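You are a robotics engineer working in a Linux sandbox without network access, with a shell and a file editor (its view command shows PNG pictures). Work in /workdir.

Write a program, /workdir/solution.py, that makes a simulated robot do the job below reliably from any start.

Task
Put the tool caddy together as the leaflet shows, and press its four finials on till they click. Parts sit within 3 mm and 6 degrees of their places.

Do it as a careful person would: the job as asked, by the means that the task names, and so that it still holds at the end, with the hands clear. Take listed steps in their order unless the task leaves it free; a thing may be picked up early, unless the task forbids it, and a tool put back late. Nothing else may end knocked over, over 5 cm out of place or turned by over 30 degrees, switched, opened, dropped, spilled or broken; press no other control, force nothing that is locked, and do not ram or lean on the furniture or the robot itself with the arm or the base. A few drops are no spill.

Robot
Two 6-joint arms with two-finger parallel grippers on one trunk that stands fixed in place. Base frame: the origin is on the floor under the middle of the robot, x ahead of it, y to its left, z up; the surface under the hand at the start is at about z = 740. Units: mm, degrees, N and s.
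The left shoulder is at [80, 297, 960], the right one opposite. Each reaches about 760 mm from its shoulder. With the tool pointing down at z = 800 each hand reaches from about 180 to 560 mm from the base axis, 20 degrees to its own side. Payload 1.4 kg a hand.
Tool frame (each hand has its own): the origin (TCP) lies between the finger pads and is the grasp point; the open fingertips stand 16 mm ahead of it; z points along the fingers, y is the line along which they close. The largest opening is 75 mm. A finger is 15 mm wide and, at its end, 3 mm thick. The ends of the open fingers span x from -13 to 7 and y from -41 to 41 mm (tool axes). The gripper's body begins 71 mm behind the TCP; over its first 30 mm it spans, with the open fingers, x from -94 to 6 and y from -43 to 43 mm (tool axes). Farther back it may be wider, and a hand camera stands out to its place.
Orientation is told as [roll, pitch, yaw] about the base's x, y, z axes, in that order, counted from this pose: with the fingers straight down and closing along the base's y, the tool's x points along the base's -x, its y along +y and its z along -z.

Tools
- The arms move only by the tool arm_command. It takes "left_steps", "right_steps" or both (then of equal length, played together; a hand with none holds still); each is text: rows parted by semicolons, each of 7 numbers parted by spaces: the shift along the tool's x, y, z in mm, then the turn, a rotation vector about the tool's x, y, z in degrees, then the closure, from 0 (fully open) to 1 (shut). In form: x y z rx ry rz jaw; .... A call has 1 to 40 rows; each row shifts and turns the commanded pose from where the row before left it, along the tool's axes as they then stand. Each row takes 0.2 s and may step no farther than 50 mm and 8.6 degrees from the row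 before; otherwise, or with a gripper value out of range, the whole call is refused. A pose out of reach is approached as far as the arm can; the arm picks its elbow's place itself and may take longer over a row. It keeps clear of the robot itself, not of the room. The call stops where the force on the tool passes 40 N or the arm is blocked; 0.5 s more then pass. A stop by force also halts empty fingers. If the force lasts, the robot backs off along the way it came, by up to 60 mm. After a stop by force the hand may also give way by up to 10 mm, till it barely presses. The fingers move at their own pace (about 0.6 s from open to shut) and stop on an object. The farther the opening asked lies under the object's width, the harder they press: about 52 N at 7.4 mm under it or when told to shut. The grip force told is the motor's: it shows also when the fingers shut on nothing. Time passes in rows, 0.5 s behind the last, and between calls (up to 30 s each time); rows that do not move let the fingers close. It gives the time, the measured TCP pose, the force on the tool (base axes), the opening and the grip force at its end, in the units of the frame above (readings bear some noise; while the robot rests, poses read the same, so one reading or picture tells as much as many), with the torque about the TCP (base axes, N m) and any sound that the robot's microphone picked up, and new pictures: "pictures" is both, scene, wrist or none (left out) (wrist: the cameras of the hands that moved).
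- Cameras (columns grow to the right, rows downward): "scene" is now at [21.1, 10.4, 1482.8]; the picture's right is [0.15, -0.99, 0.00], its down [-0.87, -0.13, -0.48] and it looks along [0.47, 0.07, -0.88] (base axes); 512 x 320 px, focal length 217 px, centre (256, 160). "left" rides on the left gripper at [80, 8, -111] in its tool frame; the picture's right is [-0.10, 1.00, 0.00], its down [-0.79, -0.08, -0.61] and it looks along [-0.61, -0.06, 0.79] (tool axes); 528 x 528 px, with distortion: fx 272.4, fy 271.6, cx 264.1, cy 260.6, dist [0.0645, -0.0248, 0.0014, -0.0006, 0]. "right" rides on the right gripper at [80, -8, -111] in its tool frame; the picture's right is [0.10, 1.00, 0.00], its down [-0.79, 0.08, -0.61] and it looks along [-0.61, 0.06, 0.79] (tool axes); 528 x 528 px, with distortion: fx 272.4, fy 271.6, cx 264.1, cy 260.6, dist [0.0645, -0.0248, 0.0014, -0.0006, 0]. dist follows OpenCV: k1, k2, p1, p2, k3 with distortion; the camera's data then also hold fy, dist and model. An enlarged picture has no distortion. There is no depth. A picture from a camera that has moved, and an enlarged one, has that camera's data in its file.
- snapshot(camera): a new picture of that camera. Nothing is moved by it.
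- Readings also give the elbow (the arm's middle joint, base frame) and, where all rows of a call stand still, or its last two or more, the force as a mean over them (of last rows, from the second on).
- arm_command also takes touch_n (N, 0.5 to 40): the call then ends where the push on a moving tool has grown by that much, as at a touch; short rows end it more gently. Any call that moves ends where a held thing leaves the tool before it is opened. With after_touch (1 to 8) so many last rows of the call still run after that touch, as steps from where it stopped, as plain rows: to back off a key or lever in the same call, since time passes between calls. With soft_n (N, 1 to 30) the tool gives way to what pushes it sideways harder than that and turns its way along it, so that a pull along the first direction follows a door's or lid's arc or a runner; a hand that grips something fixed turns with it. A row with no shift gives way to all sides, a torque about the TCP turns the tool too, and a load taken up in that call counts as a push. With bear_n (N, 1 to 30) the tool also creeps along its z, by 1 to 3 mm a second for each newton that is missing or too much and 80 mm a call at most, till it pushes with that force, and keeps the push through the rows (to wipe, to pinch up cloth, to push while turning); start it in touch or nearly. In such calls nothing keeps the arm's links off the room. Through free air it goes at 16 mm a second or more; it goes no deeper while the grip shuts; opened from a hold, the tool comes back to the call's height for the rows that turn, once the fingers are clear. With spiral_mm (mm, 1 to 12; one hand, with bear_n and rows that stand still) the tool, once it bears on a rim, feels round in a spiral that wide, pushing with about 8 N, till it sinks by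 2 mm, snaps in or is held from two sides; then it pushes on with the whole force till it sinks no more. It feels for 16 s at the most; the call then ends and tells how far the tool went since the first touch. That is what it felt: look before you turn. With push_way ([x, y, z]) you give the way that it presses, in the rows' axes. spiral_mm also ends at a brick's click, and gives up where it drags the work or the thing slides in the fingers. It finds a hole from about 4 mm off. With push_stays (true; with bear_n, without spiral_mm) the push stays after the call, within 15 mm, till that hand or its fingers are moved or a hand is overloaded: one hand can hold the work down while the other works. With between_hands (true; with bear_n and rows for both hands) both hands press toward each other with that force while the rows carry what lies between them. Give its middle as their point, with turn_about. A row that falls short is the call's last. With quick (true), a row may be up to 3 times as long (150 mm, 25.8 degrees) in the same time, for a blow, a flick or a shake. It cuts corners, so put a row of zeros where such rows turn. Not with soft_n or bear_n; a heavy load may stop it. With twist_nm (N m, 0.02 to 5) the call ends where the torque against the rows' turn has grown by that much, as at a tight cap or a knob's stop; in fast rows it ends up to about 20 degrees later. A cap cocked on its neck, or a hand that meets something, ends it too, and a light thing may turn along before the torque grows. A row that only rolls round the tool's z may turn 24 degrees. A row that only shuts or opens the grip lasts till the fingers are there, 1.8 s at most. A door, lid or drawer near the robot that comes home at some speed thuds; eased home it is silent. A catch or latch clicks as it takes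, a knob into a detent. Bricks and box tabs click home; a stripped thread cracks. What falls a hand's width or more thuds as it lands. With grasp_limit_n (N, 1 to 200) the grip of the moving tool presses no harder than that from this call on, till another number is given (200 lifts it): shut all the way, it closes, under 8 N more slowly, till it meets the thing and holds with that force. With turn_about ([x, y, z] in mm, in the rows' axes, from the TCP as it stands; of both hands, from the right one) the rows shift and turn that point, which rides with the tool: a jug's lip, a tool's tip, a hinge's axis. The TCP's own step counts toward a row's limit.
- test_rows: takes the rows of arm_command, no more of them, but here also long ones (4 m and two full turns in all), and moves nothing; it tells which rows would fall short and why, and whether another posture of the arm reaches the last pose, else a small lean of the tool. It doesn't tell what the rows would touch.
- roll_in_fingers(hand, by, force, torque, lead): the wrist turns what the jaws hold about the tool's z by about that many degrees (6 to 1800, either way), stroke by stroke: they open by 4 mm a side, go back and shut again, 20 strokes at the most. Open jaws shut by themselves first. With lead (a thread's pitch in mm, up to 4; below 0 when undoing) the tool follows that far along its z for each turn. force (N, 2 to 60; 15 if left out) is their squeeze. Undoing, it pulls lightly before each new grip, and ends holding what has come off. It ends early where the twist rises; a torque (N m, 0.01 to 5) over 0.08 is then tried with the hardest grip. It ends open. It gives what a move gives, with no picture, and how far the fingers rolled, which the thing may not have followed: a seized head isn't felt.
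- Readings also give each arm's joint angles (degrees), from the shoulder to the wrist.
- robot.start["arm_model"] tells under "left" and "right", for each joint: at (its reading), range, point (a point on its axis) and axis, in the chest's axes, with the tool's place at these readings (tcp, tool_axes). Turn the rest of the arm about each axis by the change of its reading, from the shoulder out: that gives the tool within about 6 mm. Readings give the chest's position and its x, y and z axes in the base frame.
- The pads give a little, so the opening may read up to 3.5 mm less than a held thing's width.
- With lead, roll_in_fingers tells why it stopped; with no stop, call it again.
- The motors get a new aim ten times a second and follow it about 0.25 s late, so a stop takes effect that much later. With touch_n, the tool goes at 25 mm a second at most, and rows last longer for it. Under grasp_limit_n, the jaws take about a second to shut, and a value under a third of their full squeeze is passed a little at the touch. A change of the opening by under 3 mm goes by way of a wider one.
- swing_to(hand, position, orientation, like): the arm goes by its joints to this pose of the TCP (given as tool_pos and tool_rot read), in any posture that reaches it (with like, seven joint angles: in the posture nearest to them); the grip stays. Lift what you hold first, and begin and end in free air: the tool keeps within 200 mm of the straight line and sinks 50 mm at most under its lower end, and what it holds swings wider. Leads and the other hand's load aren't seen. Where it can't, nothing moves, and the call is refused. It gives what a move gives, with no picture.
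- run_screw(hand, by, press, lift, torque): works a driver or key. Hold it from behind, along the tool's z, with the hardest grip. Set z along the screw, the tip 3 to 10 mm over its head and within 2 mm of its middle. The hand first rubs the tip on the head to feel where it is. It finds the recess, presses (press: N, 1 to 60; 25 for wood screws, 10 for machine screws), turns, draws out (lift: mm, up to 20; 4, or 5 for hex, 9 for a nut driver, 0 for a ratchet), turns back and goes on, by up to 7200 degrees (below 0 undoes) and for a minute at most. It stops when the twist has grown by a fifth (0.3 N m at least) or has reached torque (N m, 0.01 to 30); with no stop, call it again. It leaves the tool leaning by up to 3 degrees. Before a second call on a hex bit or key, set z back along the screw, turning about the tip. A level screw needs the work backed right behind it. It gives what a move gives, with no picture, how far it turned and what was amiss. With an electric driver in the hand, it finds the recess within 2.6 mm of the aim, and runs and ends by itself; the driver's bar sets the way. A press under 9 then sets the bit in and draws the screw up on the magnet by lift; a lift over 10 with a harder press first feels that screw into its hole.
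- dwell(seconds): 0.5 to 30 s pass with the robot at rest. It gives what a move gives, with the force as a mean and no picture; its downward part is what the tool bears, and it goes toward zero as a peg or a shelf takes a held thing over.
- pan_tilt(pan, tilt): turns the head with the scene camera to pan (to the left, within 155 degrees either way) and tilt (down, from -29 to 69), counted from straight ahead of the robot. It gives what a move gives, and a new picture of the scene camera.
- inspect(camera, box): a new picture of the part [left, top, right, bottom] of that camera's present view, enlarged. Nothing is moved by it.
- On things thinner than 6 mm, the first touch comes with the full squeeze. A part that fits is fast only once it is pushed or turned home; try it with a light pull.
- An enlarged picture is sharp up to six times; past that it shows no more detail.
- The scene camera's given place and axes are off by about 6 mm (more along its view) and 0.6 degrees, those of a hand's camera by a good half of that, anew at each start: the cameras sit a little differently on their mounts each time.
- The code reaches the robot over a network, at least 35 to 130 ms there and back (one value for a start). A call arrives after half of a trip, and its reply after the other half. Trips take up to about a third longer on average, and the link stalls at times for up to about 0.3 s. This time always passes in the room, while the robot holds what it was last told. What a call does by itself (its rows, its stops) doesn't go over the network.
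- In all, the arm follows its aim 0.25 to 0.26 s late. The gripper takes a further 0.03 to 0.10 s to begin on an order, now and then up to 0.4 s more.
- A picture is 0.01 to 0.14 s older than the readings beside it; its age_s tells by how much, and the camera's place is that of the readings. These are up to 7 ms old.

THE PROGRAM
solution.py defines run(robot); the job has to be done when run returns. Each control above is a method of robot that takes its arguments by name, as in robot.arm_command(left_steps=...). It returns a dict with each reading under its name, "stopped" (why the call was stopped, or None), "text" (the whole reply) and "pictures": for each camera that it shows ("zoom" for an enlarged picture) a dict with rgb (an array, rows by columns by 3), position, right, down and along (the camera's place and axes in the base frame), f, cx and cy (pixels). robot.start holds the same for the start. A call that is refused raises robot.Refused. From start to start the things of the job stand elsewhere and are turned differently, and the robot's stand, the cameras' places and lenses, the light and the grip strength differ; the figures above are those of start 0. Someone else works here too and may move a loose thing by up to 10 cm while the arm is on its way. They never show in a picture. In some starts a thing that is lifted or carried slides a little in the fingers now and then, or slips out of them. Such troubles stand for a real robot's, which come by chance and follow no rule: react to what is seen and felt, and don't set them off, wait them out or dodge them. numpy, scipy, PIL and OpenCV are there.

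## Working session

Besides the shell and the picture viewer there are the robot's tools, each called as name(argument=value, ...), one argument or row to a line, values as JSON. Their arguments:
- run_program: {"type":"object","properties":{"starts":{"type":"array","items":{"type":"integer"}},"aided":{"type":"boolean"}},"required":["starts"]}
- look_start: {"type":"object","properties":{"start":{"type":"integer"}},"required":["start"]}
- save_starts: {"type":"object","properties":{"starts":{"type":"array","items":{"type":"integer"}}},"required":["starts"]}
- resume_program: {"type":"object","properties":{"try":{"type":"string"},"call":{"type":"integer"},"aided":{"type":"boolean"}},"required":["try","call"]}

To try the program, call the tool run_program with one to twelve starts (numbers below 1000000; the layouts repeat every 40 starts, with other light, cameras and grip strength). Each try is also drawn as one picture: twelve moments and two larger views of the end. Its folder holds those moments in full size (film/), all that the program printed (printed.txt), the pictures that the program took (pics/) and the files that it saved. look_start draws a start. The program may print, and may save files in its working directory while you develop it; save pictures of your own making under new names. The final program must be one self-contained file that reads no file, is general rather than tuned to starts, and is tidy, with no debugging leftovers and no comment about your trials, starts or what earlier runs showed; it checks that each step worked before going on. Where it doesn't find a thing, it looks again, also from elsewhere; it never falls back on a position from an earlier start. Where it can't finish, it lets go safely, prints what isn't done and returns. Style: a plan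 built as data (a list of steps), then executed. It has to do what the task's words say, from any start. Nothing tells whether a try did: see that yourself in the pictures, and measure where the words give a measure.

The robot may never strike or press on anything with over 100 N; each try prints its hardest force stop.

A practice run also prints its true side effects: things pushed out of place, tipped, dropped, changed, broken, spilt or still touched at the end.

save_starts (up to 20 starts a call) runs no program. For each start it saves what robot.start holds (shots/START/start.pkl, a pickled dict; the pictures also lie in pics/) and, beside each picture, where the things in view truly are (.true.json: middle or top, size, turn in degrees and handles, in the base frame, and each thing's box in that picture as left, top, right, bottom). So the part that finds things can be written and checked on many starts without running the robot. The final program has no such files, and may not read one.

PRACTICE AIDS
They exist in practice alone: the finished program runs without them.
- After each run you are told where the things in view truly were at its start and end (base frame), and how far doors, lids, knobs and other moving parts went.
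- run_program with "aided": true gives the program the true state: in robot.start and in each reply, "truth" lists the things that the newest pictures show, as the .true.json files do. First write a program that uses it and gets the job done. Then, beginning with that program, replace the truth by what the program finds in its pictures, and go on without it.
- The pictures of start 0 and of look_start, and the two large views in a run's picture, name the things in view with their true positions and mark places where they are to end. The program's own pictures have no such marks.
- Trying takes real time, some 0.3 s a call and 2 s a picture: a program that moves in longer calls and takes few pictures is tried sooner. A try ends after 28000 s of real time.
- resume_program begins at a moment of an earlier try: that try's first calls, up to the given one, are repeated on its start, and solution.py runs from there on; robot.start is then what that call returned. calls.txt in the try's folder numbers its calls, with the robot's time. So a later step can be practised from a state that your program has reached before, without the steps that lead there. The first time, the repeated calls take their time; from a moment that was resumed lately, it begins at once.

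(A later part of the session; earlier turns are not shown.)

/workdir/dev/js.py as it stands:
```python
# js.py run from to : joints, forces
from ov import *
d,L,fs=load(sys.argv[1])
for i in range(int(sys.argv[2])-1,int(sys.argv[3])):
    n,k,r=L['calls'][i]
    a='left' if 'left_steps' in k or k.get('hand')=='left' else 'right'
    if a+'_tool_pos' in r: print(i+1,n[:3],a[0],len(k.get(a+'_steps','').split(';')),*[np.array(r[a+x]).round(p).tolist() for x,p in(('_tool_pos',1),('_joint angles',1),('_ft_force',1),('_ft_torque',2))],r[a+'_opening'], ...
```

run_program(
  starts=[138,80,81,83,84,85,86,87,90,91,122,128],
)

```text
start 138: the program ran to its end; ended at 1283 s after 663 calls; force stops 0; side effects: none; picture: runs/026_start138/film.png
truly, at the start (base frame, mm): caddy base middle [363.0, 55.0, 748.0], turned 145.0 degrees; grooved post middle [271.0, -196.0, 793.0], turned -61.0 degrees; grooved post middle [299.0, -247.0, 793.0], turned -151.0 degrees; grooved post middle [327.0, -298.0, 793.0], turned 29.0 degrees; grooved post middle [355.0, -349.0, 793.0], turned -61.0 degrees; cross divider middle [297.0, 327.0, 777.0], turned -99.0 degrees; short panel middle [381.0, 314.0, 781.0], turned -99.0 degrees; long panel middle [464.0, 302.0, 781.0], turned -99.0 degrees; cross divider middle [339.0, 321.0, 777.0], turned -99.0 degrees; short panel middle [422.0, 308.0, 781.0], turned -99.0 degrees; long panel middle [505.0, 295.0, 781.0], turned -99.0 degrees; handle board middle [547.0, 289.0, 807.0], turned -99.0 degrees; turned finial middle [203.0, -126.0, 753.0], turned -92.0 degrees; turned finial middle [360.0, -127.0, 753.0], turned 8.0 degrees; turned finial middle [520.0, -263.0, 753.0], turned 62.0 degrees; post rack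 middle [313.0, -272.0, 750.0], turned -61.0 degrees
truly, at the end (base frame, mm): caddy base middle [327.0, 25.0, 748.0], turned 145.0 degrees; grooved post middle [228.0, 29.0, 789.0], turned -35.0 degrees; grooved post middle [289.0, 116.0, 789.0], turned -124.0 degrees; grooved post middle [426.0, 21.0, 789.0], turned 145.0 degrees; grooved post middle [364.0, -66.0, 789.0], turned 55.0 degrees; cross divider middle [351.0, 9.0, 780.0], turned 55.0 degrees; short panel middle [258.0, 73.0, 791.0], turned -125.0 degrees; long panel middle [296.0, -18.0, 791.0], turned 145.0 degrees; cross divider middle [305.0, 40.0, 780.0], turned 55.0 degrees; short panel middle [395.0, -22.0, 791.0], turned 55.0 degrees; long panel middle [357.0, 69.0, 791.0], turned 145.0 degrees; handle board middle [328.0, 25.0, 817.0], turned 146.0 degrees; turned finial middle [228.0, 29.0, 839.0], turned -173.0 degrees; turned finial middle [289.0, 116.0, 839.0], turned 167.0 degrees; turned finial middle [167.0, 50.0, 753.0], turned 96.0 degrees; turned finial middle [426.0, 21.0, 839.0], turned 76.0 degrees
Trouble in the step 'gather the finials': the fingers did not get round the finial.
Trouble in the step 'gather the finials': the fingers did not shut on the finial.
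Trouble in the step 'press the four finials on': a finial or its seat is out of reach.
Trouble in the step 'press the four finials on': a finial or its seat is out of reach.
Trouble in the step 'press the four finials on': a finial or its seat is out of reach.
ENOUGH
real 2570 s, calls 663

start 80: the program ran to its end; ended at 2339 s after 1196 calls; force stops 0; side effects: cd grip is still touched; picture: runs/026_start80/film.png
truly, at the start (base frame, mm): caddy base middle [406.0, 79.0, 748.0], turned -66.0 degrees; grooved post middle [449.0, -109.0, 793.0], turned -102.0 degrees; grooved post middle [437.0, -165.0, 793.0], turned 168.0 degrees; grooved post middle [424.0, -222.0, 793.0], turned -12.0 degrees; grooved post middle [412.0, -279.0, 793.0], turned -102.0 degrees; cross divider middle [285.0, 377.0, 777.0], turned -101.0 degrees; short panel middle [367.0, 361.0, 781.0], turned -101.0 degrees; long panel middle [450.0, 346.0, 781.0], turned -101.0 degrees; cross divider middle [326.0, 369.0, 777.0], turned -101.0 degrees; short panel middle [409.0, 354.0, 781.0], turned -101.0 degrees; long panel middle [491.0, 338.0, 781.0], turned -101.0 degrees; handle board middle [533.0, 331.0, 807.0], turned -101.0 degrees; turned finial middle [561.0, 34.0, 753.0], turned -20.0 degrees; turned finial middle [245.0, 214.0, 753.0], turned -156.0 degrees; turned finial middle [251.0, -160.0, 753.0], turned 30.0 degrees; turned finial middle [249.0, -79.0, 753.0], turned -6.0 degrees
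truly, at the end (base frame, mm): caddy base middle [407.0, 79.0, 748.0], turned -66.0 degrees; grooved post middle [421.0, 176.0, 789.0], turned -156.0 degrees; grooved post middle [489.0, 25.0, 789.0], turned 115.0 degrees; grooved post middle [393.0, -19.0, 789.0], turned 24.0 degrees; grooved post middle [324.0, 133.0, 789.0], turned -67.0 degrees; cross divider middle [395.0, 105.0, 780.0], turned -156.0 degrees; short panel middle [442.0, 4.0, 791.0], turned -155.0 degrees; long panel middle [359.0, 56.0, 791.0], turned 114.0 degrees; cross divider middle [415.0, 60.0, 779.0], turned -156.0 degrees; short panel middle [373.0, 154.0, 791.0], turned -155.0 degrees; long panel middle [455.0, 100.0, 791.0], turned 115.0 degrees; handle board middle [401.0, 87.0, 898.0], turned 116.0 degrees; turned finial middle [561.0, 34.0, 753.0], turned -20.0 degrees; turned finial middle [245.0, 214.0, 753.0], turned -156.0 degrees; turned finial middle [251.0, -160.0, 753.0], turned 30.0 degrees; turned finial middle [249.0, -79.0, 753.0], turned -6.0 degrees
Trouble in the step 'set the handle board into the dividers': the handle board does not go in.
Trouble in the step 'set the handle board into the dividers': the handle board does not go in.
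Trouble in the step 'set the handle board into the dividers': the handle board does not go in.
Trouble in the step 'set the handle board into the dividers': the handle board does not go in.
Trouble in the step 'set the handle board into the dividers': the handle board does not go in.
Not done: set the handle board into the dividers; press the four finials on; put the racks back; take the hands away
Trouble in the step 'set down what is held': there is no free place for the handle board.
ENOUGH
real 6067 s, calls 1196

start 81: the program ran to its end; ended at 1308 s after 682 calls; force stops 0; side effects: none; picture: runs/026_start81/film.png
truly, at the start (base frame, mm): caddy base middle [424.0, 135.0, 748.0], turned 151.0 degrees; grooved post middle [487.0, -73.0, 793.0], turned -84.0 degrees; grooved post middle [493.0, -131.0, 793.0], turned -174.0 degrees; grooved post middle [500.0, -188.0, 793.0], turned 6.0 degrees; grooved post middle [506.0, -246.0, 793.0], turned -84.0 degrees; cross divider middle [361.0, 388.0, 777.0], turned -95.0 degrees; short panel middle [445.0, 380.0, 781.0], turned -95.0 degrees; long panel middle [528.0, 372.0, 781.0], turned -95.0 degrees; cross divider middle [403.0, 384.0, 777.0], turned -95.0 degrees; short panel middle [486.0, 376.0, 781.0], turned -95.0 degrees; long panel middle [570.0, 368.0, 781.0], turned -95.0 degrees; handle board middle [612.0, 364.0, 807.0], turned -95.0 degrees; turned finial middle [422.0, -11.0, 753.0], turned -106.0 degrees; turned finial middle [576.0, -121.0, 753.0], turned 26.0 degrees; turned finial middle [357.0, -78.0, 753.0], turned -110.0 degrees; turned finial middle [622.0, -287.0, 753.0], turned -58.0 degrees
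truly, at the end (base frame, mm): caddy base middle [360.0, 104.0, 748.0], turned 152.0 degrees; grooved post middle [312.0, 191.0, 789.0], turned -119.0 degrees; grooved post middle [408.0, 18.0, 789.0], turned 61.0 degrees; grooved post middle [262.0, 97.0, 789.0], turned -28.0 degrees; cross divider middle [385.0, 92.0, 780.0], turned 62.0 degrees; short panel middle [433.0, 65.0, 791.0], turned 62.0 degrees; long panel middle [334.0, 58.0, 791.0], turned 151.0 degrees; cross divider middle [335.0, 118.0, 780.0], turned 62.0 degrees; short panel middle [286.0, 144.0, 791.0], turned 62.0 degrees; long panel middle [385.0, 151.0, 791.0], turned 152.0 degrees; handle board middle [360.0, 106.0, 817.0], turned 152.0 degrees; turned finial middle [312.0, 191.0, 839.0], turned 14.0 degrees; turned finial middle [262.0, 97.0, 839.0], turned 131.0 degrees; turned finial middle [458.0, 112.0, 839.0], turned -33.0 degrees; turned finial middle [408.0, 18.0, 839.0], turned 45.0 degrees; post rack middle [494.0, -159.0, 750.0], turned -84.0 degrees
The caddy is put together.
real 2672 s, calls 682

start 83: the program ran to its end; ended at 1223 s after 668 calls; force stops 0; side effects: none; picture: runs/026_start83/film.png
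truly, at the start (base frame, mm): caddy base middle [520.0, 26.0, 748.0], turned 34.0 degrees; grooved post middle [595.0, -219.0, 793.0], turned -108.0 degrees; grooved post middle [576.0, -274.0, 793.0], turned 162.0 degrees; grooved post middle [558.0, -329.0, 793.0], turned -18.0 degrees; grooved post middle [540.0, -384.0, 793.0], turned -108.0 degrees; cross divider middle [489.0, 234.0, 777.0], turned -84.0 degrees; short panel middle [572.0, 243.0, 781.0], turned -84.0 degrees; long panel middle [656.0, 252.0, 781.0], turned -84.0 degrees; cross divider middle [531.0, 238.0, 777.0], turned -84.0 degrees; short panel middle [614.0, 248.0, 781.0], turned -84.0 degrees; long panel middle [698.0, 257.0, 781.0], turned -84.0 degrees; handle board middle [739.0, 262.0, 807.0], turned -84.0 degrees; turned finial middle [456.0, -185.0, 753.0], turned 145.0 degrees; turned finial middle [518.0, -460.0, 753.0], turned 86.0 degrees; turned finial middle [389.0, -134.0, 753.0], turned 75.0 degrees; turned finial middle [459.0, -454.0, 753.0], turned -146.0 degrees
truly, at the end (base frame, mm): caddy base middle [393.0, 1.0, 748.0], turned 95.0 degrees; grooved post middle [347.0, -86.0, 789.0], turned 5.0 degrees; grooved post middle [438.0, 89.0, 789.0], turned -175.0 degrees; grooved post middle [453.0, -77.0, 789.0], turned 95.0 degrees; grooved post middle [332.0, 79.0, 789.0], turned -85.0 degrees; cross divider middle [395.0, -27.0, 780.0], turned 5.0 degrees; short panel middle [401.0, -81.0, 791.0], turned 5.0 degrees; long panel middle [446.0, 5.0, 791.0], turned -85.0 degrees; cross divider middle [390.0, 29.0, 780.0], turned 5.0 degrees; short panel middle [385.0, 84.0, 791.0], turned 6.0 degrees; long panel middle [340.0, -3.0, 791.0], turned -85.0 degrees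; handle board middle [393.0, 1.0, 817.0], turned -84.0 degrees; turned finial middle [347.0, -86.0, 839.0], turned -90.0 degrees; turned finial middle [438.0, 89.0, 839.0], turned 135.0 degrees; turned finial middle [332.0, 79.0, 839.0], turned -173.0 degrees; turned finial middle [453.0, -77.0, 839.0], turned -80.0 degrees
The caddy is put together.
real 2664 s, calls 668

start 84: the program ran to its end; ended at 1251 s after 647 calls; force stops 0; side effects: none; picture: runs/026_start84/film.png
truly, at the start (base frame, mm): caddy base middle [517.0, 2.0, 748.0], turned 16.0 degrees; grooved post middle [412.0, -161.0, 793.0], turned -73.0 degrees; grooved post middle [429.0, -216.0, 793.0], turned -163.0 degrees; grooved post middle [445.0, -272.0, 793.0], turned 17.0 degrees; grooved post middle [462.0, -327.0, 793.0], turned -73.0 degrees; cross divider middle [352.0, 294.0, 777.0], turned -84.0 degrees; short panel middle [436.0, 302.0, 781.0], turned -84.0 degrees; long panel middle [519.0, 311.0, 781.0], turned -84.0 degrees; cross divider middle [394.0, 298.0, 777.0], turned -84.0 degrees; short panel middle [477.0, 307.0, 781.0], turned -84.0 degrees; long panel middle [561.0, 315.0, 781.0], turned -84.0 degrees; handle board middle [603.0, 320.0, 807.0], turned -84.0 degrees; turned finial middle [274.0, -453.0, 753.0], turned 126.0 degrees; turned finial middle [324.0, -334.0, 753.0], turned -68.0 degrees; turned finial middle [298.0, -63.0, 753.0], turned -46.0 degrees; post rack middle [437.0, -244.0, 750.0], turned -73.0 degrees
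truly, at the end (base frame, mm): caddy base middle [367.0, 67.0, 748.0], turned 47.0 degrees; grooved post middle [271.0, 43.0, 789.0], turned -43.0 degrees; grooved post middle [385.0, 164.0, 789.0], turned -133.0 degrees; grooved post middle [462.0, 92.0, 789.0], turned 137.0 degrees; grooved post middle [349.0, -29.0, 789.0], turned 47.0 degrees; cross divider middle [347.0, 47.0, 780.0], turned -43.0 degrees; short panel middle [310.0, 7.0, 791.0], turned -43.0 degrees; long panel middle [406.0, 32.0, 791.0], turned 47.0 degrees; cross divider middle [386.0, 88.0, 780.0], turned -43.0 degrees; short panel middle [424.0, 128.0, 791.0], turned -43.0 degrees; long panel middle [328.0, 103.0, 791.0], turned 47.0 degrees; handle board middle [366.0, 67.0, 817.0], turned 47.0 degrees; turned finial middle [462.0, 92.0, 839.0], turned 10.0 degrees; turned finial middle [271.0, 43.0, 839.0], turned -66.0 degrees; turned finial middle [349.0, -29.0, 839.0], turned 83.0 degrees; turned finial middle [385.0, 164.0, 839.0], turned -179.0 degrees
The caddy is put together.
real 2637 s, calls 647

start 85: the program ran to its end; ended at 1077 s after 558 calls; force stops 0; side effects: none; picture: runs/026_start85/film.png
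truly, at the start (base frame, mm): caddy base middle [331.0, 149.0, 748.0], turned -173.0 degrees; grooved post middle [378.0, -87.0, 793.0], turned -77.0 degrees; grooved post middle [391.0, -143.0, 793.0], turned -167.0 degrees; grooved post middle [404.0, -200.0, 793.0], turned 13.0 degrees; grooved post middle [417.0, -256.0, 793.0], turned -77.0 degrees; cross divider middle [273.0, 423.0, 777.0], turned -96.0 degrees; short panel middle [357.0, 414.0, 781.0], turned -96.0 degrees; long panel middle [440.0, 405.0, 781.0], turned -96.0 degrees; cross divider middle [315.0, 419.0, 777.0], turned -96.0 degrees; short panel middle [399.0, 409.0, 781.0], turned -96.0 degrees; long panel middle [482.0, 400.0, 781.0], turned -96.0 degrees; handle board middle [524.0, 396.0, 807.0], turned -96.0 degrees; turned finial middle [384.0, 23.0, 753.0], turned 40.0 degrees; turned finial middle [481.0, 27.0, 753.0], turned -132.0 degrees; turned finial middle [456.0, -318.0, 753.0], turned 180.0 degrees; turned finial middle [311.0, -7.0, 753.0], turned -134.0 degrees
truly, at the end (base frame, mm): caddy base middle [331.0, 149.0, 748.0], turned -173.0 degrees; grooved post middle [242.0, 192.0, 789.0], turned -83.0 degrees; grooved post middle [407.0, 212.0, 789.0], turned -173.0 degrees; grooved post middle [420.0, 107.0, 789.0], turned 97.0 degrees; grooved post middle [255.0, 87.0, 789.0], turned 7.0 degrees; cross divider middle [358.0, 153.0, 780.0], turned 97.0 degrees; short panel middle [248.0, 140.0, 791.0], turned 97.0 degrees; long panel middle [324.0, 202.0, 791.0], turned -173.0 degrees; cross divider middle [303.0, 147.0, 780.0], turned 97.0 degrees; short panel middle [413.0, 160.0, 791.0], turned 97.0 degrees; long panel middle [337.0, 97.0, 791.0], turned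 -173.0 degrees; handle board middle [330.0, 150.0, 817.0], turned -174.0 degrees; turned finial middle [242.0, 192.0, 839.0], turned 137.0 degrees; turned finial middle [407.0, 212.0, 839.0], turned -60.0 degrees; turned finial middle [255.0, 87.0, 839.0], turned 142.0 degrees; turned finial middle [420.0, 107.0, 839.0], turned -83.0 degrees
The caddy is put together.
real 2500 s, calls 558

start 86: the program ran to its end; ended at 1304 s after 658 calls; force stops 0; side effects: none; picture: runs/026_start86/film.png
truly, at the start (base frame, mm): caddy base middle [459.0, 191.0, 748.0], turned -172.0 degrees; grooved post middle [536.0, -88.0, 793.0], turned -115.0 degrees; grooved post middle [511.0, -140.0, 793.0], turned 155.0 degrees; grooved post middle [487.0, -193.0, 793.0], turned -25.0 degrees; grooved post middle [462.0, -246.0, 793.0], turned -115.0 degrees; cross divider middle [252.0, 369.0, 777.0], turned -81.0 degrees; short panel middle [335.0, 383.0, 781.0], turned -81.0 degrees; long panel middle [418.0, 396.0, 781.0], turned -81.0 degrees; cross divider middle [293.0, 376.0, 777.0], turned -81.0 degrees; short panel middle [376.0, 390.0, 781.0], turned -81.0 degrees; long panel middle [459.0, 403.0, 781.0], turned -81.0 degrees; handle board middle [500.0, 410.0, 807.0], turned -81.0 degrees; turned finial middle [333.0, -171.0, 753.0], turned -38.0 degrees; turned finial middle [509.0, -9.0, 753.0], turned 58.0 degrees; turned finial middle [230.0, 200.0, 753.0], turned 169.0 degrees; turned finial middle [376.0, -250.0, 753.0], turned -97.0 degrees
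truly, at the end (base frame, mm): caddy base middle [337.0, 106.0, 748.0], turned 158.0 degrees; grooved post middle [280.0, 186.0, 789.0], turned -112.0 degrees; grooved post middle [434.0, 125.0, 789.0], turned 158.0 degrees; grooved post middle [395.0, 26.0, 789.0], turned 69.0 degrees; grooved post middle [241.0, 87.0, 789.0], turned -22.0 degrees; cross divider middle [363.0, 96.0, 780.0], turned -112.0 degrees; short panel middle [260.0, 136.0, 791.0], turned -112.0 degrees; long panel middle [317.0, 57.0, 791.0], turned 158.0 degrees; cross divider middle [311.0, 116.0, 780.0], turned 68.0 degrees; short panel middle [415.0, 76.0, 791.0], turned 68.0 degrees; long panel middle [357.0, 155.0, 791.0], turned 159.0 degrees; handle board middle [337.0, 106.0, 817.0], turned 158.0 degrees; turned finial middle [434.0, 125.0, 839.0], turned 46.0 degrees; turned finial middle [241.0, 87.0, 839.0], turned 135.0 degrees; turned finial middle [280.0, 186.0, 839.0], turned -150.0 degrees; turned finial middle [395.0, 26.0, 839.0], turned -44.0 degrees
Trouble in the step 'press the four finials on': the left arm fell short by 87 mm.
The caddy is put together.
real 2752 s, calls 658

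start 87: the program ran to its end; ended at 1141 s after 594 calls; force stops 0; side effects: none; picture: runs/026_start87/film.png
truly, at the start (base frame, mm): caddy base middle [358.0, 34.0, 748.0], turned -18.0 degrees; grooved post middle [438.0, -243.0, 793.0], turned -111.0 degrees; grooved post middle [417.0, -297.0, 793.0], turned 159.0 degrees; grooved post middle [396.0, -351.0, 793.0], turned -21.0 degrees; grooved post middle [375.0, -406.0, 793.0], turned -111.0 degrees; cross divider middle [362.0, 305.0, 777.0], turned -99.0 degrees; short panel middle [445.0, 292.0, 781.0], turned -99.0 degrees; long panel middle [528.0, 280.0, 781.0], turned -99.0 degrees; cross divider middle [404.0, 298.0, 777.0], turned -99.0 degrees; short panel middle [487.0, 286.0, 781.0], turned -99.0 degrees; long panel middle [570.0, 273.0, 781.0], turned -99.0 degrees; handle board middle [611.0, 267.0, 807.0], turned -99.0 degrees; turned finial middle [447.0, -165.0, 753.0], turned -78.0 degrees; turned finial middle [348.0, -101.0, 753.0], turned -20.0 degrees; turned finial middle [299.0, -203.0, 753.0], turned -70.0 degrees; turned finial middle [301.0, -359.0, 753.0], turned 36.0 degrees
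truly, at the end (base frame, mm): caddy base middle [358.0, 34.0, 748.0], turned -18.0 degrees; grooved post middle [296.0, 111.0, 789.0], turned -108.0 degrees; grooved post middle [420.0, -42.0, 789.0], turned 72.0 degrees; grooved post middle [263.0, 10.0, 789.0], turned -18.0 degrees; cross divider middle [385.0, 25.0, 780.0], turned 71.0 degrees; short panel middle [436.0, 8.0, 791.0], turned 72.0 degrees; long panel middle [375.0, 85.0, 791.0], turned 162.0 degrees; cross divider middle [332.0, 43.0, 780.0], turned 71.0 degrees; short panel middle [279.0, 60.0, 791.0], turned 72.0 degrees; long panel middle [341.0, -16.0, 791.0], turned 161.0 degrees; handle board middle [358.0, 33.0, 817.0], turned 161.0 degrees; turned finial middle [263.0, 10.0, 839.0], turned 23.0 degrees; turned finial middle [454.0, 58.0, 839.0], turned 66.0 degrees; turned finial middle [296.0, 111.0, 839.0], turned -33.0 degrees; turned finial middle [420.0, -42.0, 839.0], turned 49.0 degrees; post rack middle [406.0, -325.0, 750.0], turned -111.0 degrees
The caddy is put together.
real 2551 s, calls 594

start 90: the program ran to its end; ended at 1194 s after 630 calls; force stops 0; side effects: none; picture: runs/026_start90/film.png
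truly, at the start (base frame, mm): caddy base middle [486.0, 81.0, 748.0], turned 156.0 degrees; grooved post middle [491.0, -83.0, 793.0], turned -111.0 degrees; grooved post middle [470.0, -137.0, 793.0], turned 159.0 degrees; grooved post middle [449.0, -191.0, 793.0], turned -21.0 degrees; grooved post middle [428.0, -245.0, 793.0], turned -111.0 degrees; cross divider middle [254.0, 382.0, 777.0], turned -114.0 degrees; short panel middle [330.0, 348.0, 781.0], turned -114.0 degrees; long panel middle [407.0, 315.0, 781.0], turned -114.0 degrees; cross divider middle [292.0, 365.0, 777.0], turned -114.0 degrees; short panel middle [369.0, 331.0, 781.0], turned -114.0 degrees; long panel middle [446.0, 298.0, 781.0], turned -114.0 degrees; handle board middle [484.0, 281.0, 807.0], turned -114.0 degrees; turned finial middle [281.0, -284.0, 753.0], turned 64.0 degrees; turned finial middle [624.0, -125.0, 753.0], turned 55.0 degrees; turned finial middle [237.0, 29.0, 753.0], turned -13.0 degrees; turned finial middle [430.0, -431.0, 753.0], turned 60.0 degrees
truly, at the end (base frame, mm): caddy base middle [345.0, 115.0, 748.0], turned 156.0 degrees; grooved post middle [291.0, 198.0, 789.0], turned -114.0 degrees; grooved post middle [443.0, 129.0, 789.0], turned 156.0 degrees; grooved post middle [399.0, 32.0, 789.0], turned 66.0 degrees; grooved post middle [247.0, 101.0, 789.0], turned -24.0 degrees; cross divider middle [369.0, 103.0, 780.0], turned 66.0 degrees; short panel middle [269.0, 149.0, 791.0], turned 65.0 degrees; long panel middle [322.0, 67.0, 791.0], turned 156.0 degrees; cross divider middle [318.0, 126.0, 780.0], turned 66.0 degrees; short panel middle [420.0, 81.0, 791.0], turned 65.0 degrees; long panel middle [367.0, 164.0, 791.0],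 turned 155.0 degrees; handle board middle [344.0, 115.0, 817.0], turned 156.0 degrees; turned finial middle [247.0, 101.0, 839.0], turned -2.0 degrees; turned finial middle [399.0, 32.0, 839.0], turned 133.0 degrees; turned finial middle [443.0, 129.0, 839.0], turned 89.0 degrees; turned finial middle [291.0, 198.0, 839.0], turned 87.0 degrees
The caddy is put together.
real 2674 s, calls 630

start 91: the program ran to its end; ended at 1147 s after 626 calls; force stops 0; side effects: none; picture: runs/026_start91/film.png
truly, at the start (base frame, mm): caddy base middle [339.0, 101.0, 748.0], turned -133.0 degrees; grooved post middle [413.0, -150.0, 793.0], turned -104.0 degrees; grooved post middle [399.0, -206.0, 793.0], turned 166.0 degrees; grooved post middle [385.0, -262.0, 793.0], turned -14.0 degrees; grooved post middle [371.0, -319.0, 793.0], turned -104.0 degrees; cross divider middle [371.0, 401.0, 777.0], turned -113.0 degrees; short panel middle [448.0, 368.0, 781.0], turned -113.0 degrees; long panel middle [525.0, 335.0, 781.0], turned -113.0 degrees; cross divider middle [410.0, 385.0, 777.0], turned -113.0 degrees; short panel middle [487.0, 352.0, 781.0], turned -113.0 degrees; long panel middle [564.0, 318.0, 781.0], turned -113.0 degrees; handle board middle [603.0, 302.0, 807.0], turned -113.0 degrees; turned finial middle [528.0, -96.0, 753.0], turned 67.0 degrees; turned finial middle [521.0, -267.0, 753.0], turned 84.0 degrees; turned finial middle [648.0, -297.0, 753.0], turned 158.0 degrees; turned finial middle [350.0, -59.0, 753.0], turned 156.0 degrees
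truly, at the end (base frame, mm): caddy base middle [339.0, 101.0, 748.0], turned -133.0 degrees; grooved post middle [358.0, 198.0, 789.0], turned -133.0 degrees; grooved post middle [435.0, 126.0, 789.0], turned 137.0 degrees; grooved post middle [321.0, 5.0, 789.0], turned 47.0 degrees; grooved post middle [244.0, 77.0, 789.0], turned -44.0 degrees; cross divider middle [319.0, 81.0, 780.0], turned 137.0 degrees; short panel middle [282.0, 41.0, 791.0], turned 138.0 degrees; long panel middle [378.0, 66.0, 791.0], turned -133.0 degrees; cross divider middle [358.0, 122.0, 780.0], turned 137.0 degrees; short panel middle [396.0, 162.0, 791.0], turned 137.0 degrees; long panel middle [301.0, 139.0, 791.0], turned -133.0 degrees; handle board middle [338.0, 102.0, 817.0], turned -134.0 degrees; turned finial middle [321.0, 5.0, 839.0], turned 37.0 degrees; turned finial middle [244.0, 77.0, 839.0], turned 174.0 degrees; turned finial middle [435.0, 126.0, 839.0], turned 128.0 degrees; turned finial middle [358.0, 198.0, 839.0], turned -171.0 degrees
The caddy is put together.
real 2487 s, calls 626

start 122: the program ran to its end; ended at 1407 s after 743 calls; force stops 0; side effects: none; picture: runs/026_start122/film.png
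truly, at the start (base frame, mm): caddy base middle [432.0, 107.0, 748.0], turned 14.0 degrees; grooved post middle [580.0, -40.0, 793.0], turned -107.0 degrees; grooved post middle [563.0, -96.0, 793.0], turned 163.0 degrees; grooved post middle [547.0, -151.0, 793.0], turned -17.0 degrees; cross divider middle [343.0, 411.0, 777.0], turned -104.0 degrees; short panel middle [425.0, 391.0, 781.0], turned -104.0 degrees; long panel middle [506.0, 371.0, 781.0], turned -104.0 degrees; cross divider middle [384.0, 401.0, 777.0], turned -104.0 degrees; short panel middle [465.0, 381.0, 781.0], turned -104.0 degrees; long panel middle [547.0, 361.0, 781.0], turned -104.0 degrees; handle board middle [588.0, 351.0, 807.0], turned -104.0 degrees; turned finial middle [403.0, -122.0, 753.0], turned -119.0 degrees; turned finial middle [663.0, -145.0, 753.0], turned -147.0 degrees; turned finial middle [537.0, -322.0, 753.0], turned -159.0 degrees; turned finial middle [687.0, -234.0, 753.0], turned -156.0 degrees; panel rack middle [465.0, 381.0, 750.0], turned -104.0 degrees
truly, at the end (base frame, mm): caddy base middle [432.0, 107.0, 748.0], turned 14.0 degrees; grooved post middle [500.0, 179.0, 789.0], turned -166.0 degrees; grooved post middle [526.0, 77.0, 789.0], turned 104.0 degrees; grooved post middle [365.0, 36.0, 789.0], turned 14.0 degrees; grooved post middle [339.0, 139.0, 789.0], turned -76.0 degrees; cross divider middle [458.0, 114.0, 780.0], turned 104.0 degrees; short panel middle [513.0, 128.0, 791.0], turned 105.0 degrees; long panel middle [445.0, 56.0, 791.0], turned -166.0 degrees; cross divider middle [404.0, 101.0, 780.0], turned 104.0 degrees; short panel middle [352.0, 87.0, 791.0], turned 104.0 degrees; long panel middle [419.0, 159.0,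 791.0], turned -166.0 degrees; handle board middle [431.0, 107.0, 817.0], turned -166.0 degrees; turned finial middle [500.0, 179.0, 839.0], turned 15.0 degrees; turned finial middle [526.0, 77.0, 839.0], turned -117.0 degrees; turned finial middle [365.0, 36.0, 839.0], turned -99.0 degrees; turned finial middle [339.0, 139.0, 839.0], turned 22.0 degrees
The caddy is put together.
real 2836 s, calls 743

start 128: the program ran to its end; ended at 1423 s after 744 calls; force stops 0; side effects: none; picture: runs/026_start128/film.png
truly, at the start (base frame, mm): caddy base middle [539.0, 99.0, 748.0], turned 84.0 degrees; grooved post middle [556.0, -126.0, 793.0], turned -89.0 degrees; grooved post middle [558.0, -184.0, 793.0], turned -179.0 degrees; grooved post middle [559.0, -242.0, 793.0], turned 1.0 degrees; grooved post middle [561.0, -300.0, 793.0], turned -89.0 degrees; cross divider middle [361.0, 382.0, 777.0], turned -101.0 degrees; short panel middle [443.0, 366.0, 781.0], turned -101.0 degrees; long panel middle [526.0, 351.0, 781.0], turned -101.0 degrees; cross divider middle [402.0, 374.0, 777.0], turned -101.0 degrees; short panel middle [484.0, 359.0, 781.0], turned -101.0 degrees; long panel middle [567.0, 343.0, 781.0], turned -101.0 degrees; handle board middle [608.0, 335.0, 807.0], turned -101.0 degrees; turned finial middle [323.0, -155.0, 753.0], turned 94.0 degrees; turned finial middle [377.0, -52.0, 753.0], turned 101.0 degrees; turned finial middle [645.0, -59.0, 753.0], turned -173.0 degrees; turned finial middle [417.0, -122.0, 753.0], turned 157.0 degrees
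truly, at the end (base frame, mm): caddy base middle [387.0, 9.0, 748.0], turned 84.0 degrees; grooved post middle [325.0, -68.0, 789.0], turned -6.0 degrees; grooved post middle [448.0, 86.0, 789.0], turned 174.0 degrees; grooved post middle [430.0, -79.0, 789.0], turned 84.0 degrees; grooved post middle [343.0, 97.0, 789.0], turned -96.0 degrees; cross divider middle [383.0, -19.0, 780.0], turned 174.0 degrees; short panel middle [378.0, -74.0, 791.0], turned 173.0 degrees; long panel middle [439.0, 3.0, 791.0], turned 84.0 degrees; cross divider middle [389.0, 37.0, 780.0], turned 174.0 degrees; short panel middle [395.0, 92.0, 791.0], turned 174.0 degrees; long panel middle [333.0, 15.0, 791.0], turned 84.0 degrees; handle board middle [386.0, 8.0, 817.0], turned 84.0 degrees; turned finial middle [325.0, -68.0, 839.0], turned 15.0 degrees; turned finial middle [430.0, -79.0, 839.0], turned 62.0 degrees; turned finial middle [448.0, 86.0, 839.0], turned -124.0 degrees; turned finial middle [343.0, 97.0, 839.0], turned -105.0 degrees
Trouble in the step 'stand the four posts in the base': the finial is not where it was.
The caddy is put together.
real 2820 s, calls 744
```

```bash
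cd /workdir; grep -n -E 'JOB|TROUBLE|SLIDE|MISS|slack' runs/026_start80/log.txt | cut -c1-170 | head -60
```

```text
15:[10] JOB post 12.7 right [ 413.32 -229.5   760.  ] [-1.  0. 60.] lean 15.0 [-83.  53.   0.]
43:[42] slack [ 0.06 -0.2   0.32 -0.16 -0.13 -0.39]
44:[42] JOB post 12.18 right [ 410.93 -280.81  760.  ] [-0. -1. 60.] lean 15.0 [83. 53.  0.]
72:[74] slack [ 0.29  0.12  0.64  0.17 -0.09 -0.21]
73:[74] JOB post 11.15 right [ 436.24 -167.06  760.  ] [ 0.  1. 60.] lean 30.0 [-83. -53.   0.]
108:[111] slack [ 0.09  0.01  0.08  0.1  -0.14 -0.39]
109:[111] JOB post 6.85 right [ 448.76 -110.24  760.  ] [ 1. -0. 60.] lean 42.0 [ 83. -53.   0.]
133:[134] MISS post
162:[158] MISS post
190:[185] slack [-0.02  0.04  0.27 -0.02  0.05  0.18]
191:[185] JOB divider 12.54 left [326.09 367.81 746.  ] [14.  0. 44.] lean 12.0 [-28.   0.  -7.]
219:[216] slack [ -0.61  -1.67   0.3  -15.89   0.25   0.24]
220:[216] JOB divider 12.48 left [281.94 376.66 746.  ] [14.  0. 44.] lean 12.0 [28.  0. -7.]
248:[247] slack [ 0.   -0.28 -0.02 -0.41  0.12 -0.12]
249:[247] JOB long panel 9.62 left [446.97 345.06 746.  ] [-10.   0.  64.] lean 12.0 [ 0. 53.  0.]
302:[292] slack [ 0.05  0.24 -0.23 -0.38 -0.11  0.12]
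303:[292] JOB long panel 3.33 left [488.57 338.03 746.  ] [-10.   0.  64.] lean 12.0 [  0. -53.   0.]
349:[333] slack [ 0.82 -0.13 -0.45 -0.04  0.04  0.11]
350:[333] JOB short panel 12.37 left [406.5  353.67 746.  ] [ 0.  0. 52.] lean 12.0 [83.  0.  0.]
394:[371] slack [-0.77 -0.15 -0.13 -0.56 -0.15 -0.78]
395:[371] JOB short panel 11.12 left [364.65 361.45 746.  ] [ 0.  0. 52.] lean 24.0 [-83.   0.   0.]
440:[411] slack [ 0.5   0.61  0.05  0.19 -0.34 -0.77]
441:[411] JOB handle board 10.09 left [529.84 331.21 746.  ] [-8.  0. 70.] lean 24.0 [0. 0. 0.]
475:[436] MISS handle board
499:[449] MISS handle board
532:[469] MISS handle board
557:[484] MISS handle board
581:[497] MISS handle board
623:[524] MISS handle board
647:[537] MISS handle board
688:[560] MISS handle board
696:[564] TROUBLE the handle board does not go in 
707:[577] JOB handle board 10.14 left [ 375.84  303.93 1116.04] [-8.  0. 70.] lean 24.0 [0. 0. 0.]
732:[591] MISS handle board
775:[618] MISS handle board
799:[631] MISS handle board
823:[644] MISS handle board
847:[657] MISS handle board
879:[675] MISS handle board
904:[690] MISS handle board
936:[708] MISS handle board
944:[712] TROUBLE the handle board does not go in 
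955:[725] JOB handle board 10.1 left [ 378.1   302.36 1117.38] [-8.  0. 70.] lean 24.0 [0. 0. 0.]
989:[746] MISS handle board
1014:[761] MISS handle board
1054:[784] MISS handle board
1097:[811] MISS handle board
1121:[824] MISS handle board
1163:[849] MISS handle board
1187:[862] MISS handle board
1219:[880] MISS handle board
1227:[884] TROUBLE the handle board does not go in 
1238:[897] JOB handle board 10.07 left [ 376.85  301.93 1116.7 ] [-8.  0. 70.] lean 24.0 [0. 0. 0.]
1272:[918] MISS handle board
1296:[931] MISS handle board
1329:[951] MISS handle board
1354:[966] MISS handle board
1379:[981] MISS handle board
1404:[996] MISS handle board
1436:[1014] MISS handle board
```

View /workdir/runs/026_start80/film.png

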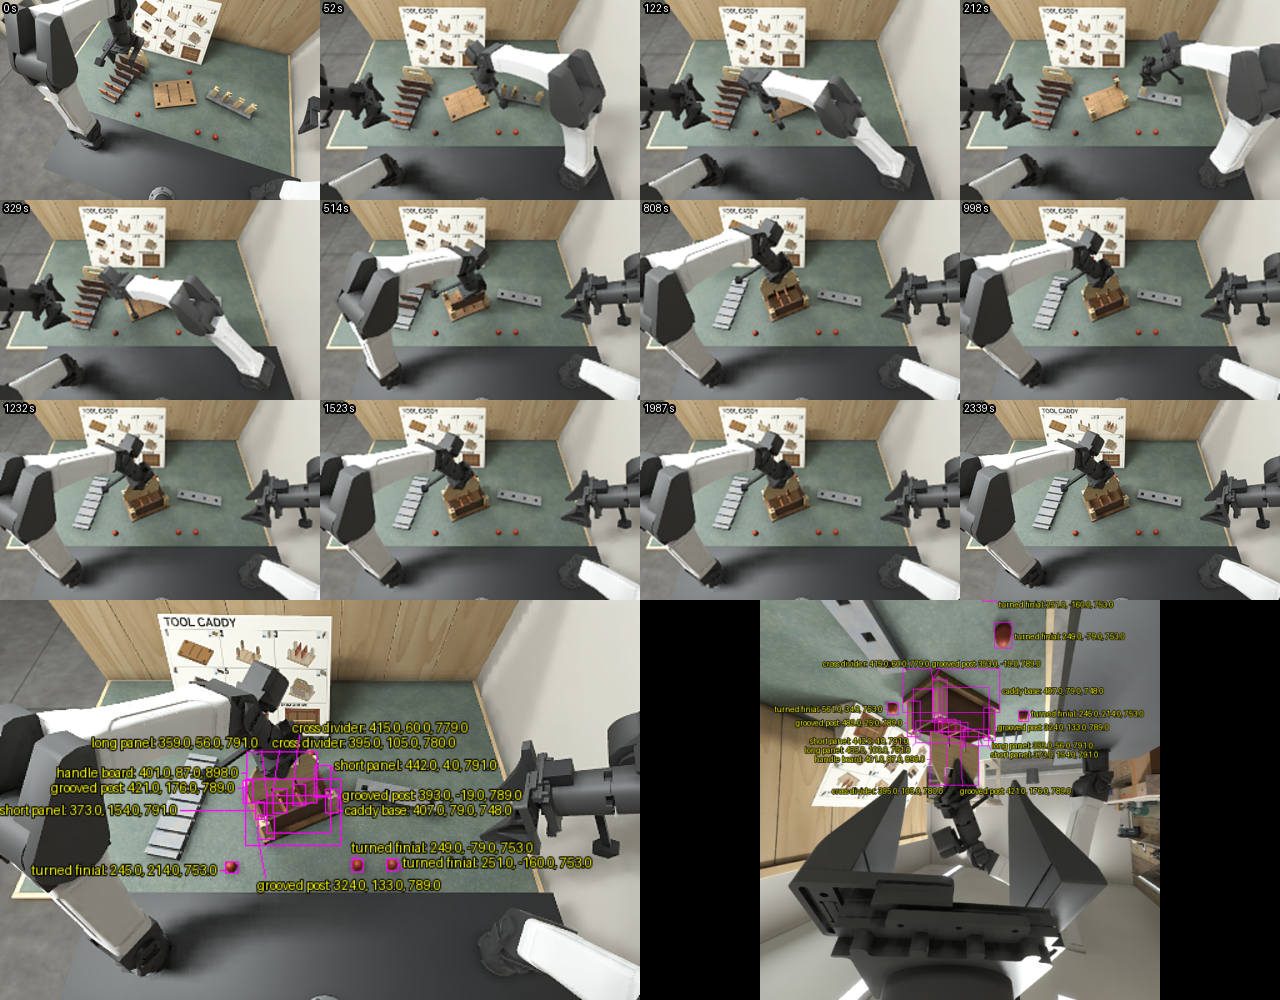

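```bash
cd /workdir && sed -n 191,248p runs/026_start80/log.txt | cut -c1-190; cd dev; python js.py 026_start80 206 216 | cut -c1-220; cd ..; grep -h -A28 'JOB divider' runs/02[456]_start*/log.txt | grep slack | awk '{print}' | cut -c1-80 | sed 's/.*slack//' | tr -d '[]' | awk '{printf "%s ", $4}'
```

```text
[185] JOB divider 12.54 left [326.09 367.81 746.  ] [14.  0. 44.] lean 12.0 [-28.   0.  -7.]
[189] obs107 l panel rack s=0.63 [-0.6 -2.2  1.8] [ 0.2  0.1 -0. ] 1.0s
[189] obs108 l divider s=0.67 [-0.   0.1 -0. ] [ 0.1 -0.   0.1] 0.2s
[192] obs109 l panel rack s=0.58 [ 0.2 -0.2  0.4] [ 0.  0. -0.] 0.6s
[192] obs110 l divider s=0.64 [ 0.  -0.1 -0. ] [-0.1 -0.   0.1] 0.3s
[192] pre-grasp 0 [-1.57 -1.35 -1.19]
[193] down [ 0.2  -0.41 -0.53] [ 0.13 -0.08 -0.11]
[195] opening 5.2
[199] obs111 l base s=0.70 [3.1 0.2 0.3] [-0.1 -0.3 -0. ] 0.9s
[200] obs112 r base s=0.81 [ 2.5 -1.   1.5] [-0.2 -0.1  0.2] 0.6s
[201] obs113 r base s=0.75 [ 0.1 -0.6 -0.1] [-0.1  0.1  0. ] 0.6s
[201] obs114 l+r divider s=0.62 [0.4 0.3 0.9] [ 0.2 -0.2  0.5] 0.6s
[201] obs115 l+r divider s=0.62 [0.4 0.4 0.9] [ 0.2 -0.2  0.5] 0.8s
[201] feet 2 [-1.97 -5.3  55.03 -1.97 -5.44 55.22] held [ 0.24  0.32  0.97  0.16 -0.23  0.4 ]
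[203] settled (0, 0) [-0.51 -0.12 16.02 -0.51 -0.06 15.91]
[205] obs116 l base s=0.64 [0.5 0.2 0.1] [-0.  -0.1  0.1] 1.1s
[206] obs117 r base s=0.76 [ 0.1 -0.2 -0. ] [-0.  -0.  -0.1] 0.5s
[206] obs118 l+r divider s=0.53 [-0.  -0.1  0.1] [-0.1 -0.1  0.1] 0.3s
[206] obs119 l+r divider s=0.55 [-0.  -0.2  0.2] [-0.3 -0.2  0.1] 1.0s
[206] feet 2 [-0.65 -0.22 16.06 -0.65 -0.06 16.06] held [ 0.15  0.36  1.1   0.06 -0.35  0.44]
[207] lower -7.0 [-0.21  0.35 -0.85 -0.21  0.23 -0.51] 6.4
[208] push 10 [ 0.12  3.39  1.44 -0.11  1.17  0.11] [1.4, -0.4, 10.9] [0.0, 0.09, 0.03] ['t:392.0']
[208] pushed [ 1.23  1.9  -0.95  1.23  2.15 -0.61] 5.2
[209] eased [ 1.28  0.78 -0.06  1.28  1.14  0.11]
[215] obs120 l base s=0.61 [ 0.8 -0.9  0.4] [ 0.  -0.   0.1] 0.9s
[216] obs121 r base s=0.66 [-0.4  0.3 -0.1] [ 0. -0. -0.] 0.6s
[216] obs122 l+r divider s=0.15 [ 0. -0. -0.] [ 0.  0. -0.] 0.6s
[216] obs123 l+r divider s=0.70 [-0.6 -1.7  0.3] [-15.9   0.3   0.2] 0.6s
[216] slack [ -0.61  -1.67   0.3  -15.89   0.25   0.24]
[216] JOB divider 12.48 left [281.94 376.66 746.  ] [14.  0. 44.] lean 12.0 [28.  0. -7.]
[218] obs124 l panel rack s=0.69 [-1.8  0.7  0.5] [0.1 0.  0.3] 0.6s
[218] obs125 l divider s=0.65 [ 0.  -0.2 -0. ] [ 0.  -0.   0.3] 0.3s
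[221] obs126 l panel rack s=0.63 [1.3 0.8 0.2] [ 0.1 -0.  -0.2] 0.3s
[221] obs127 l divider s=0.59 [ 0.1  0.1 -0. ] [ 0.1 -0.1 -0.1] 0.2s
[221] pre-grasp 0 [0.13 2.47 1.31]
[222] down [ 0.44  0.98 -0.84] [-0.21  0.25  0.04]
[224] opening 5.2
[228] obs128 l base s=0.62 [ 0.8  1.2 -0.4] [ 0.2 -0.3 -0.1] 0.5s
[229] obs129 r base s=0.79 [ 0.2  0.4 -0.1] [ 0. -0. -0.] 0.4s
[230] obs130 r base s=0.75 [-0.  -0.2  0.1] [-0.  0.  0.] 0.5s
[230] obs131 l+r divider s=0.67 [0.  0.1 1.2] [0.  0.2 0.2] 0.3s
[230] obs132 l+r divider s=0.67 [0.  0.1 1.2] [0.  0.2 0.2] 0.6s
[230] feet 2 [ 1.43 -2.07 56.52  1.42 -1.39 56.15] held [0.19 0.1  1.1  0.04 0.21 0.15]
[232] settled (0, 0) [ 0.87  2.04 15.33  0.87  1.45 15.41]
[234] settled (0, 0) [ 0.67  0.74 14.34  0.67  0.96 14.39]
[236] obs133 l base s=0.59 [0.8 0.5 0.1] [-0.  -0.2  0.2] 1.1s
[237] obs134 r base s=0.76 [-0.  -0.1  0. ] [-0.   0.  -0.3] 0.5s
[237] obs135 l+r divider s=0.58 [-0.  -0.2 -0. ] [-0.2  0.1  0. ] 0.4s
[237] obs136 l+r divider s=0.59 [-0.  -0.3 -0. ] [-0.3  0.1 -0.1] 0.9s
[237] feet 2 [ 1.04  0.33 14.13  1.04  0.19 14.12] held [ 0.25  0.07  1.07 -0.12  0.3   0.16]
[238] lower -7.0 [ 0.3   0.87 -0.35  0.3   0.65 -0.53] 7.8
[239] push 10 [ 0.17  2.54  1.43 -0.25  1.02  0.14] [-1.0, 1.2, 9.0] [-0.05, 0.04, 0.01] ['t:448.0']
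[239] pushed [ 0.72  1.86 -0.66  0.72  1.66 -0.84] 5.2
[240] eased [ 1.33  1.16  0.24  1.33  1.25 -0.11]
[246] obs137 l base s=0.59 [1.1 0.1 0.3] [ 0.1 -0.1 -0. ] 0.5s
[247] obs138 r base s=0.75 [0.1 0.2 0. ] [ 0.  -0.   0.1] 0.5s
[247] obs139 l+r divider s=0.65 [ 0.  -0.3 -0. ] [-0.4  0.1 -0.1] 0.3s
[247] slack [ 0.   -0.28 -0.02 -0.41  0.12 -0.12]
207 arm l 11 [429.9, 66.3, 790.4] [30.4, 47.7, 0.0, 80.0, 48.4, 97.4, 55.0] [-2.5, 2.2, 6.4] [-0.02, 0.08, 0.11] 5.2 
208 arm l 6 [430.5, 68.4, 790.3] [30.2, 47.7, 0.0, 80.1, 48.4, 97.5, 55.0] [1.4, -0.4, 10.9] [0.0, 0.09, 0.03] 5.2 
209 arm l 3 [431.0, 67.6, 791.1] [30.1, 47.7, 0.0, 79.9, 48.5, 97.3, 55.0] [-3.6, 2.5, 1.6] [0.0, -0.12, 0.04] 5.2 
210 arm l 3 [430.9, 67.4, 791.1] [30.2, 47.7, 0.0, 79.9, 48.5, 97.3, 55.0] [-4.6, 3.5, 0.2] [-0.05, -0.05, 0.01] 5.2 
211 arm l 1 [431.1, 67.7, 791.2] [30.1, 47.7, 0.0, 79.9, 48.5, 97.2, 55.0] [-3.7, 0.6, 0.0] [0.04, -0.05, 0.03] 17.1 
212 arm l 5 [426.8, 70.1, 794.9] [30.2, 47.7, 0.0, 79.1, 50.7, 97.3, 54.8] [-2.9, 1.8, -2.9] [-0.05, -0.04, 0.07] 17.1 
213 arm l 7 [422.1, 72.3, 840.4] [30.3, 44.4, 0.0, 74.2, 60.4, 97.5, 54.7] [-1.0, 0.2, -3.3] [-0.08, -0.02, 0.05] 17.1 
214 swi l 1 [421.7, 73.1, 840.0] [30.2, 44.4, 0.0, 74.2, 60.6, 97.4, 54.7] [-1.4, 1.3, 0.1] [-0.05, -0.05, 0.04] 17.1 
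-0.03 -0.15 0.01 -0.09 -0.16 -0.45 -0.16 -0.19 -0.33 -0.28 -0.53 -0.53 0.01 -0.11 -0.02 -0.44 -0.03 -0.25 -0.27 -0.03 -0.32 -0.14 -0.19 -0.13 -0.13 -15.89 -0.41 0.08 -0.08 -0.17 0.03 -0.05 -0.11 0.01 0.01 
```

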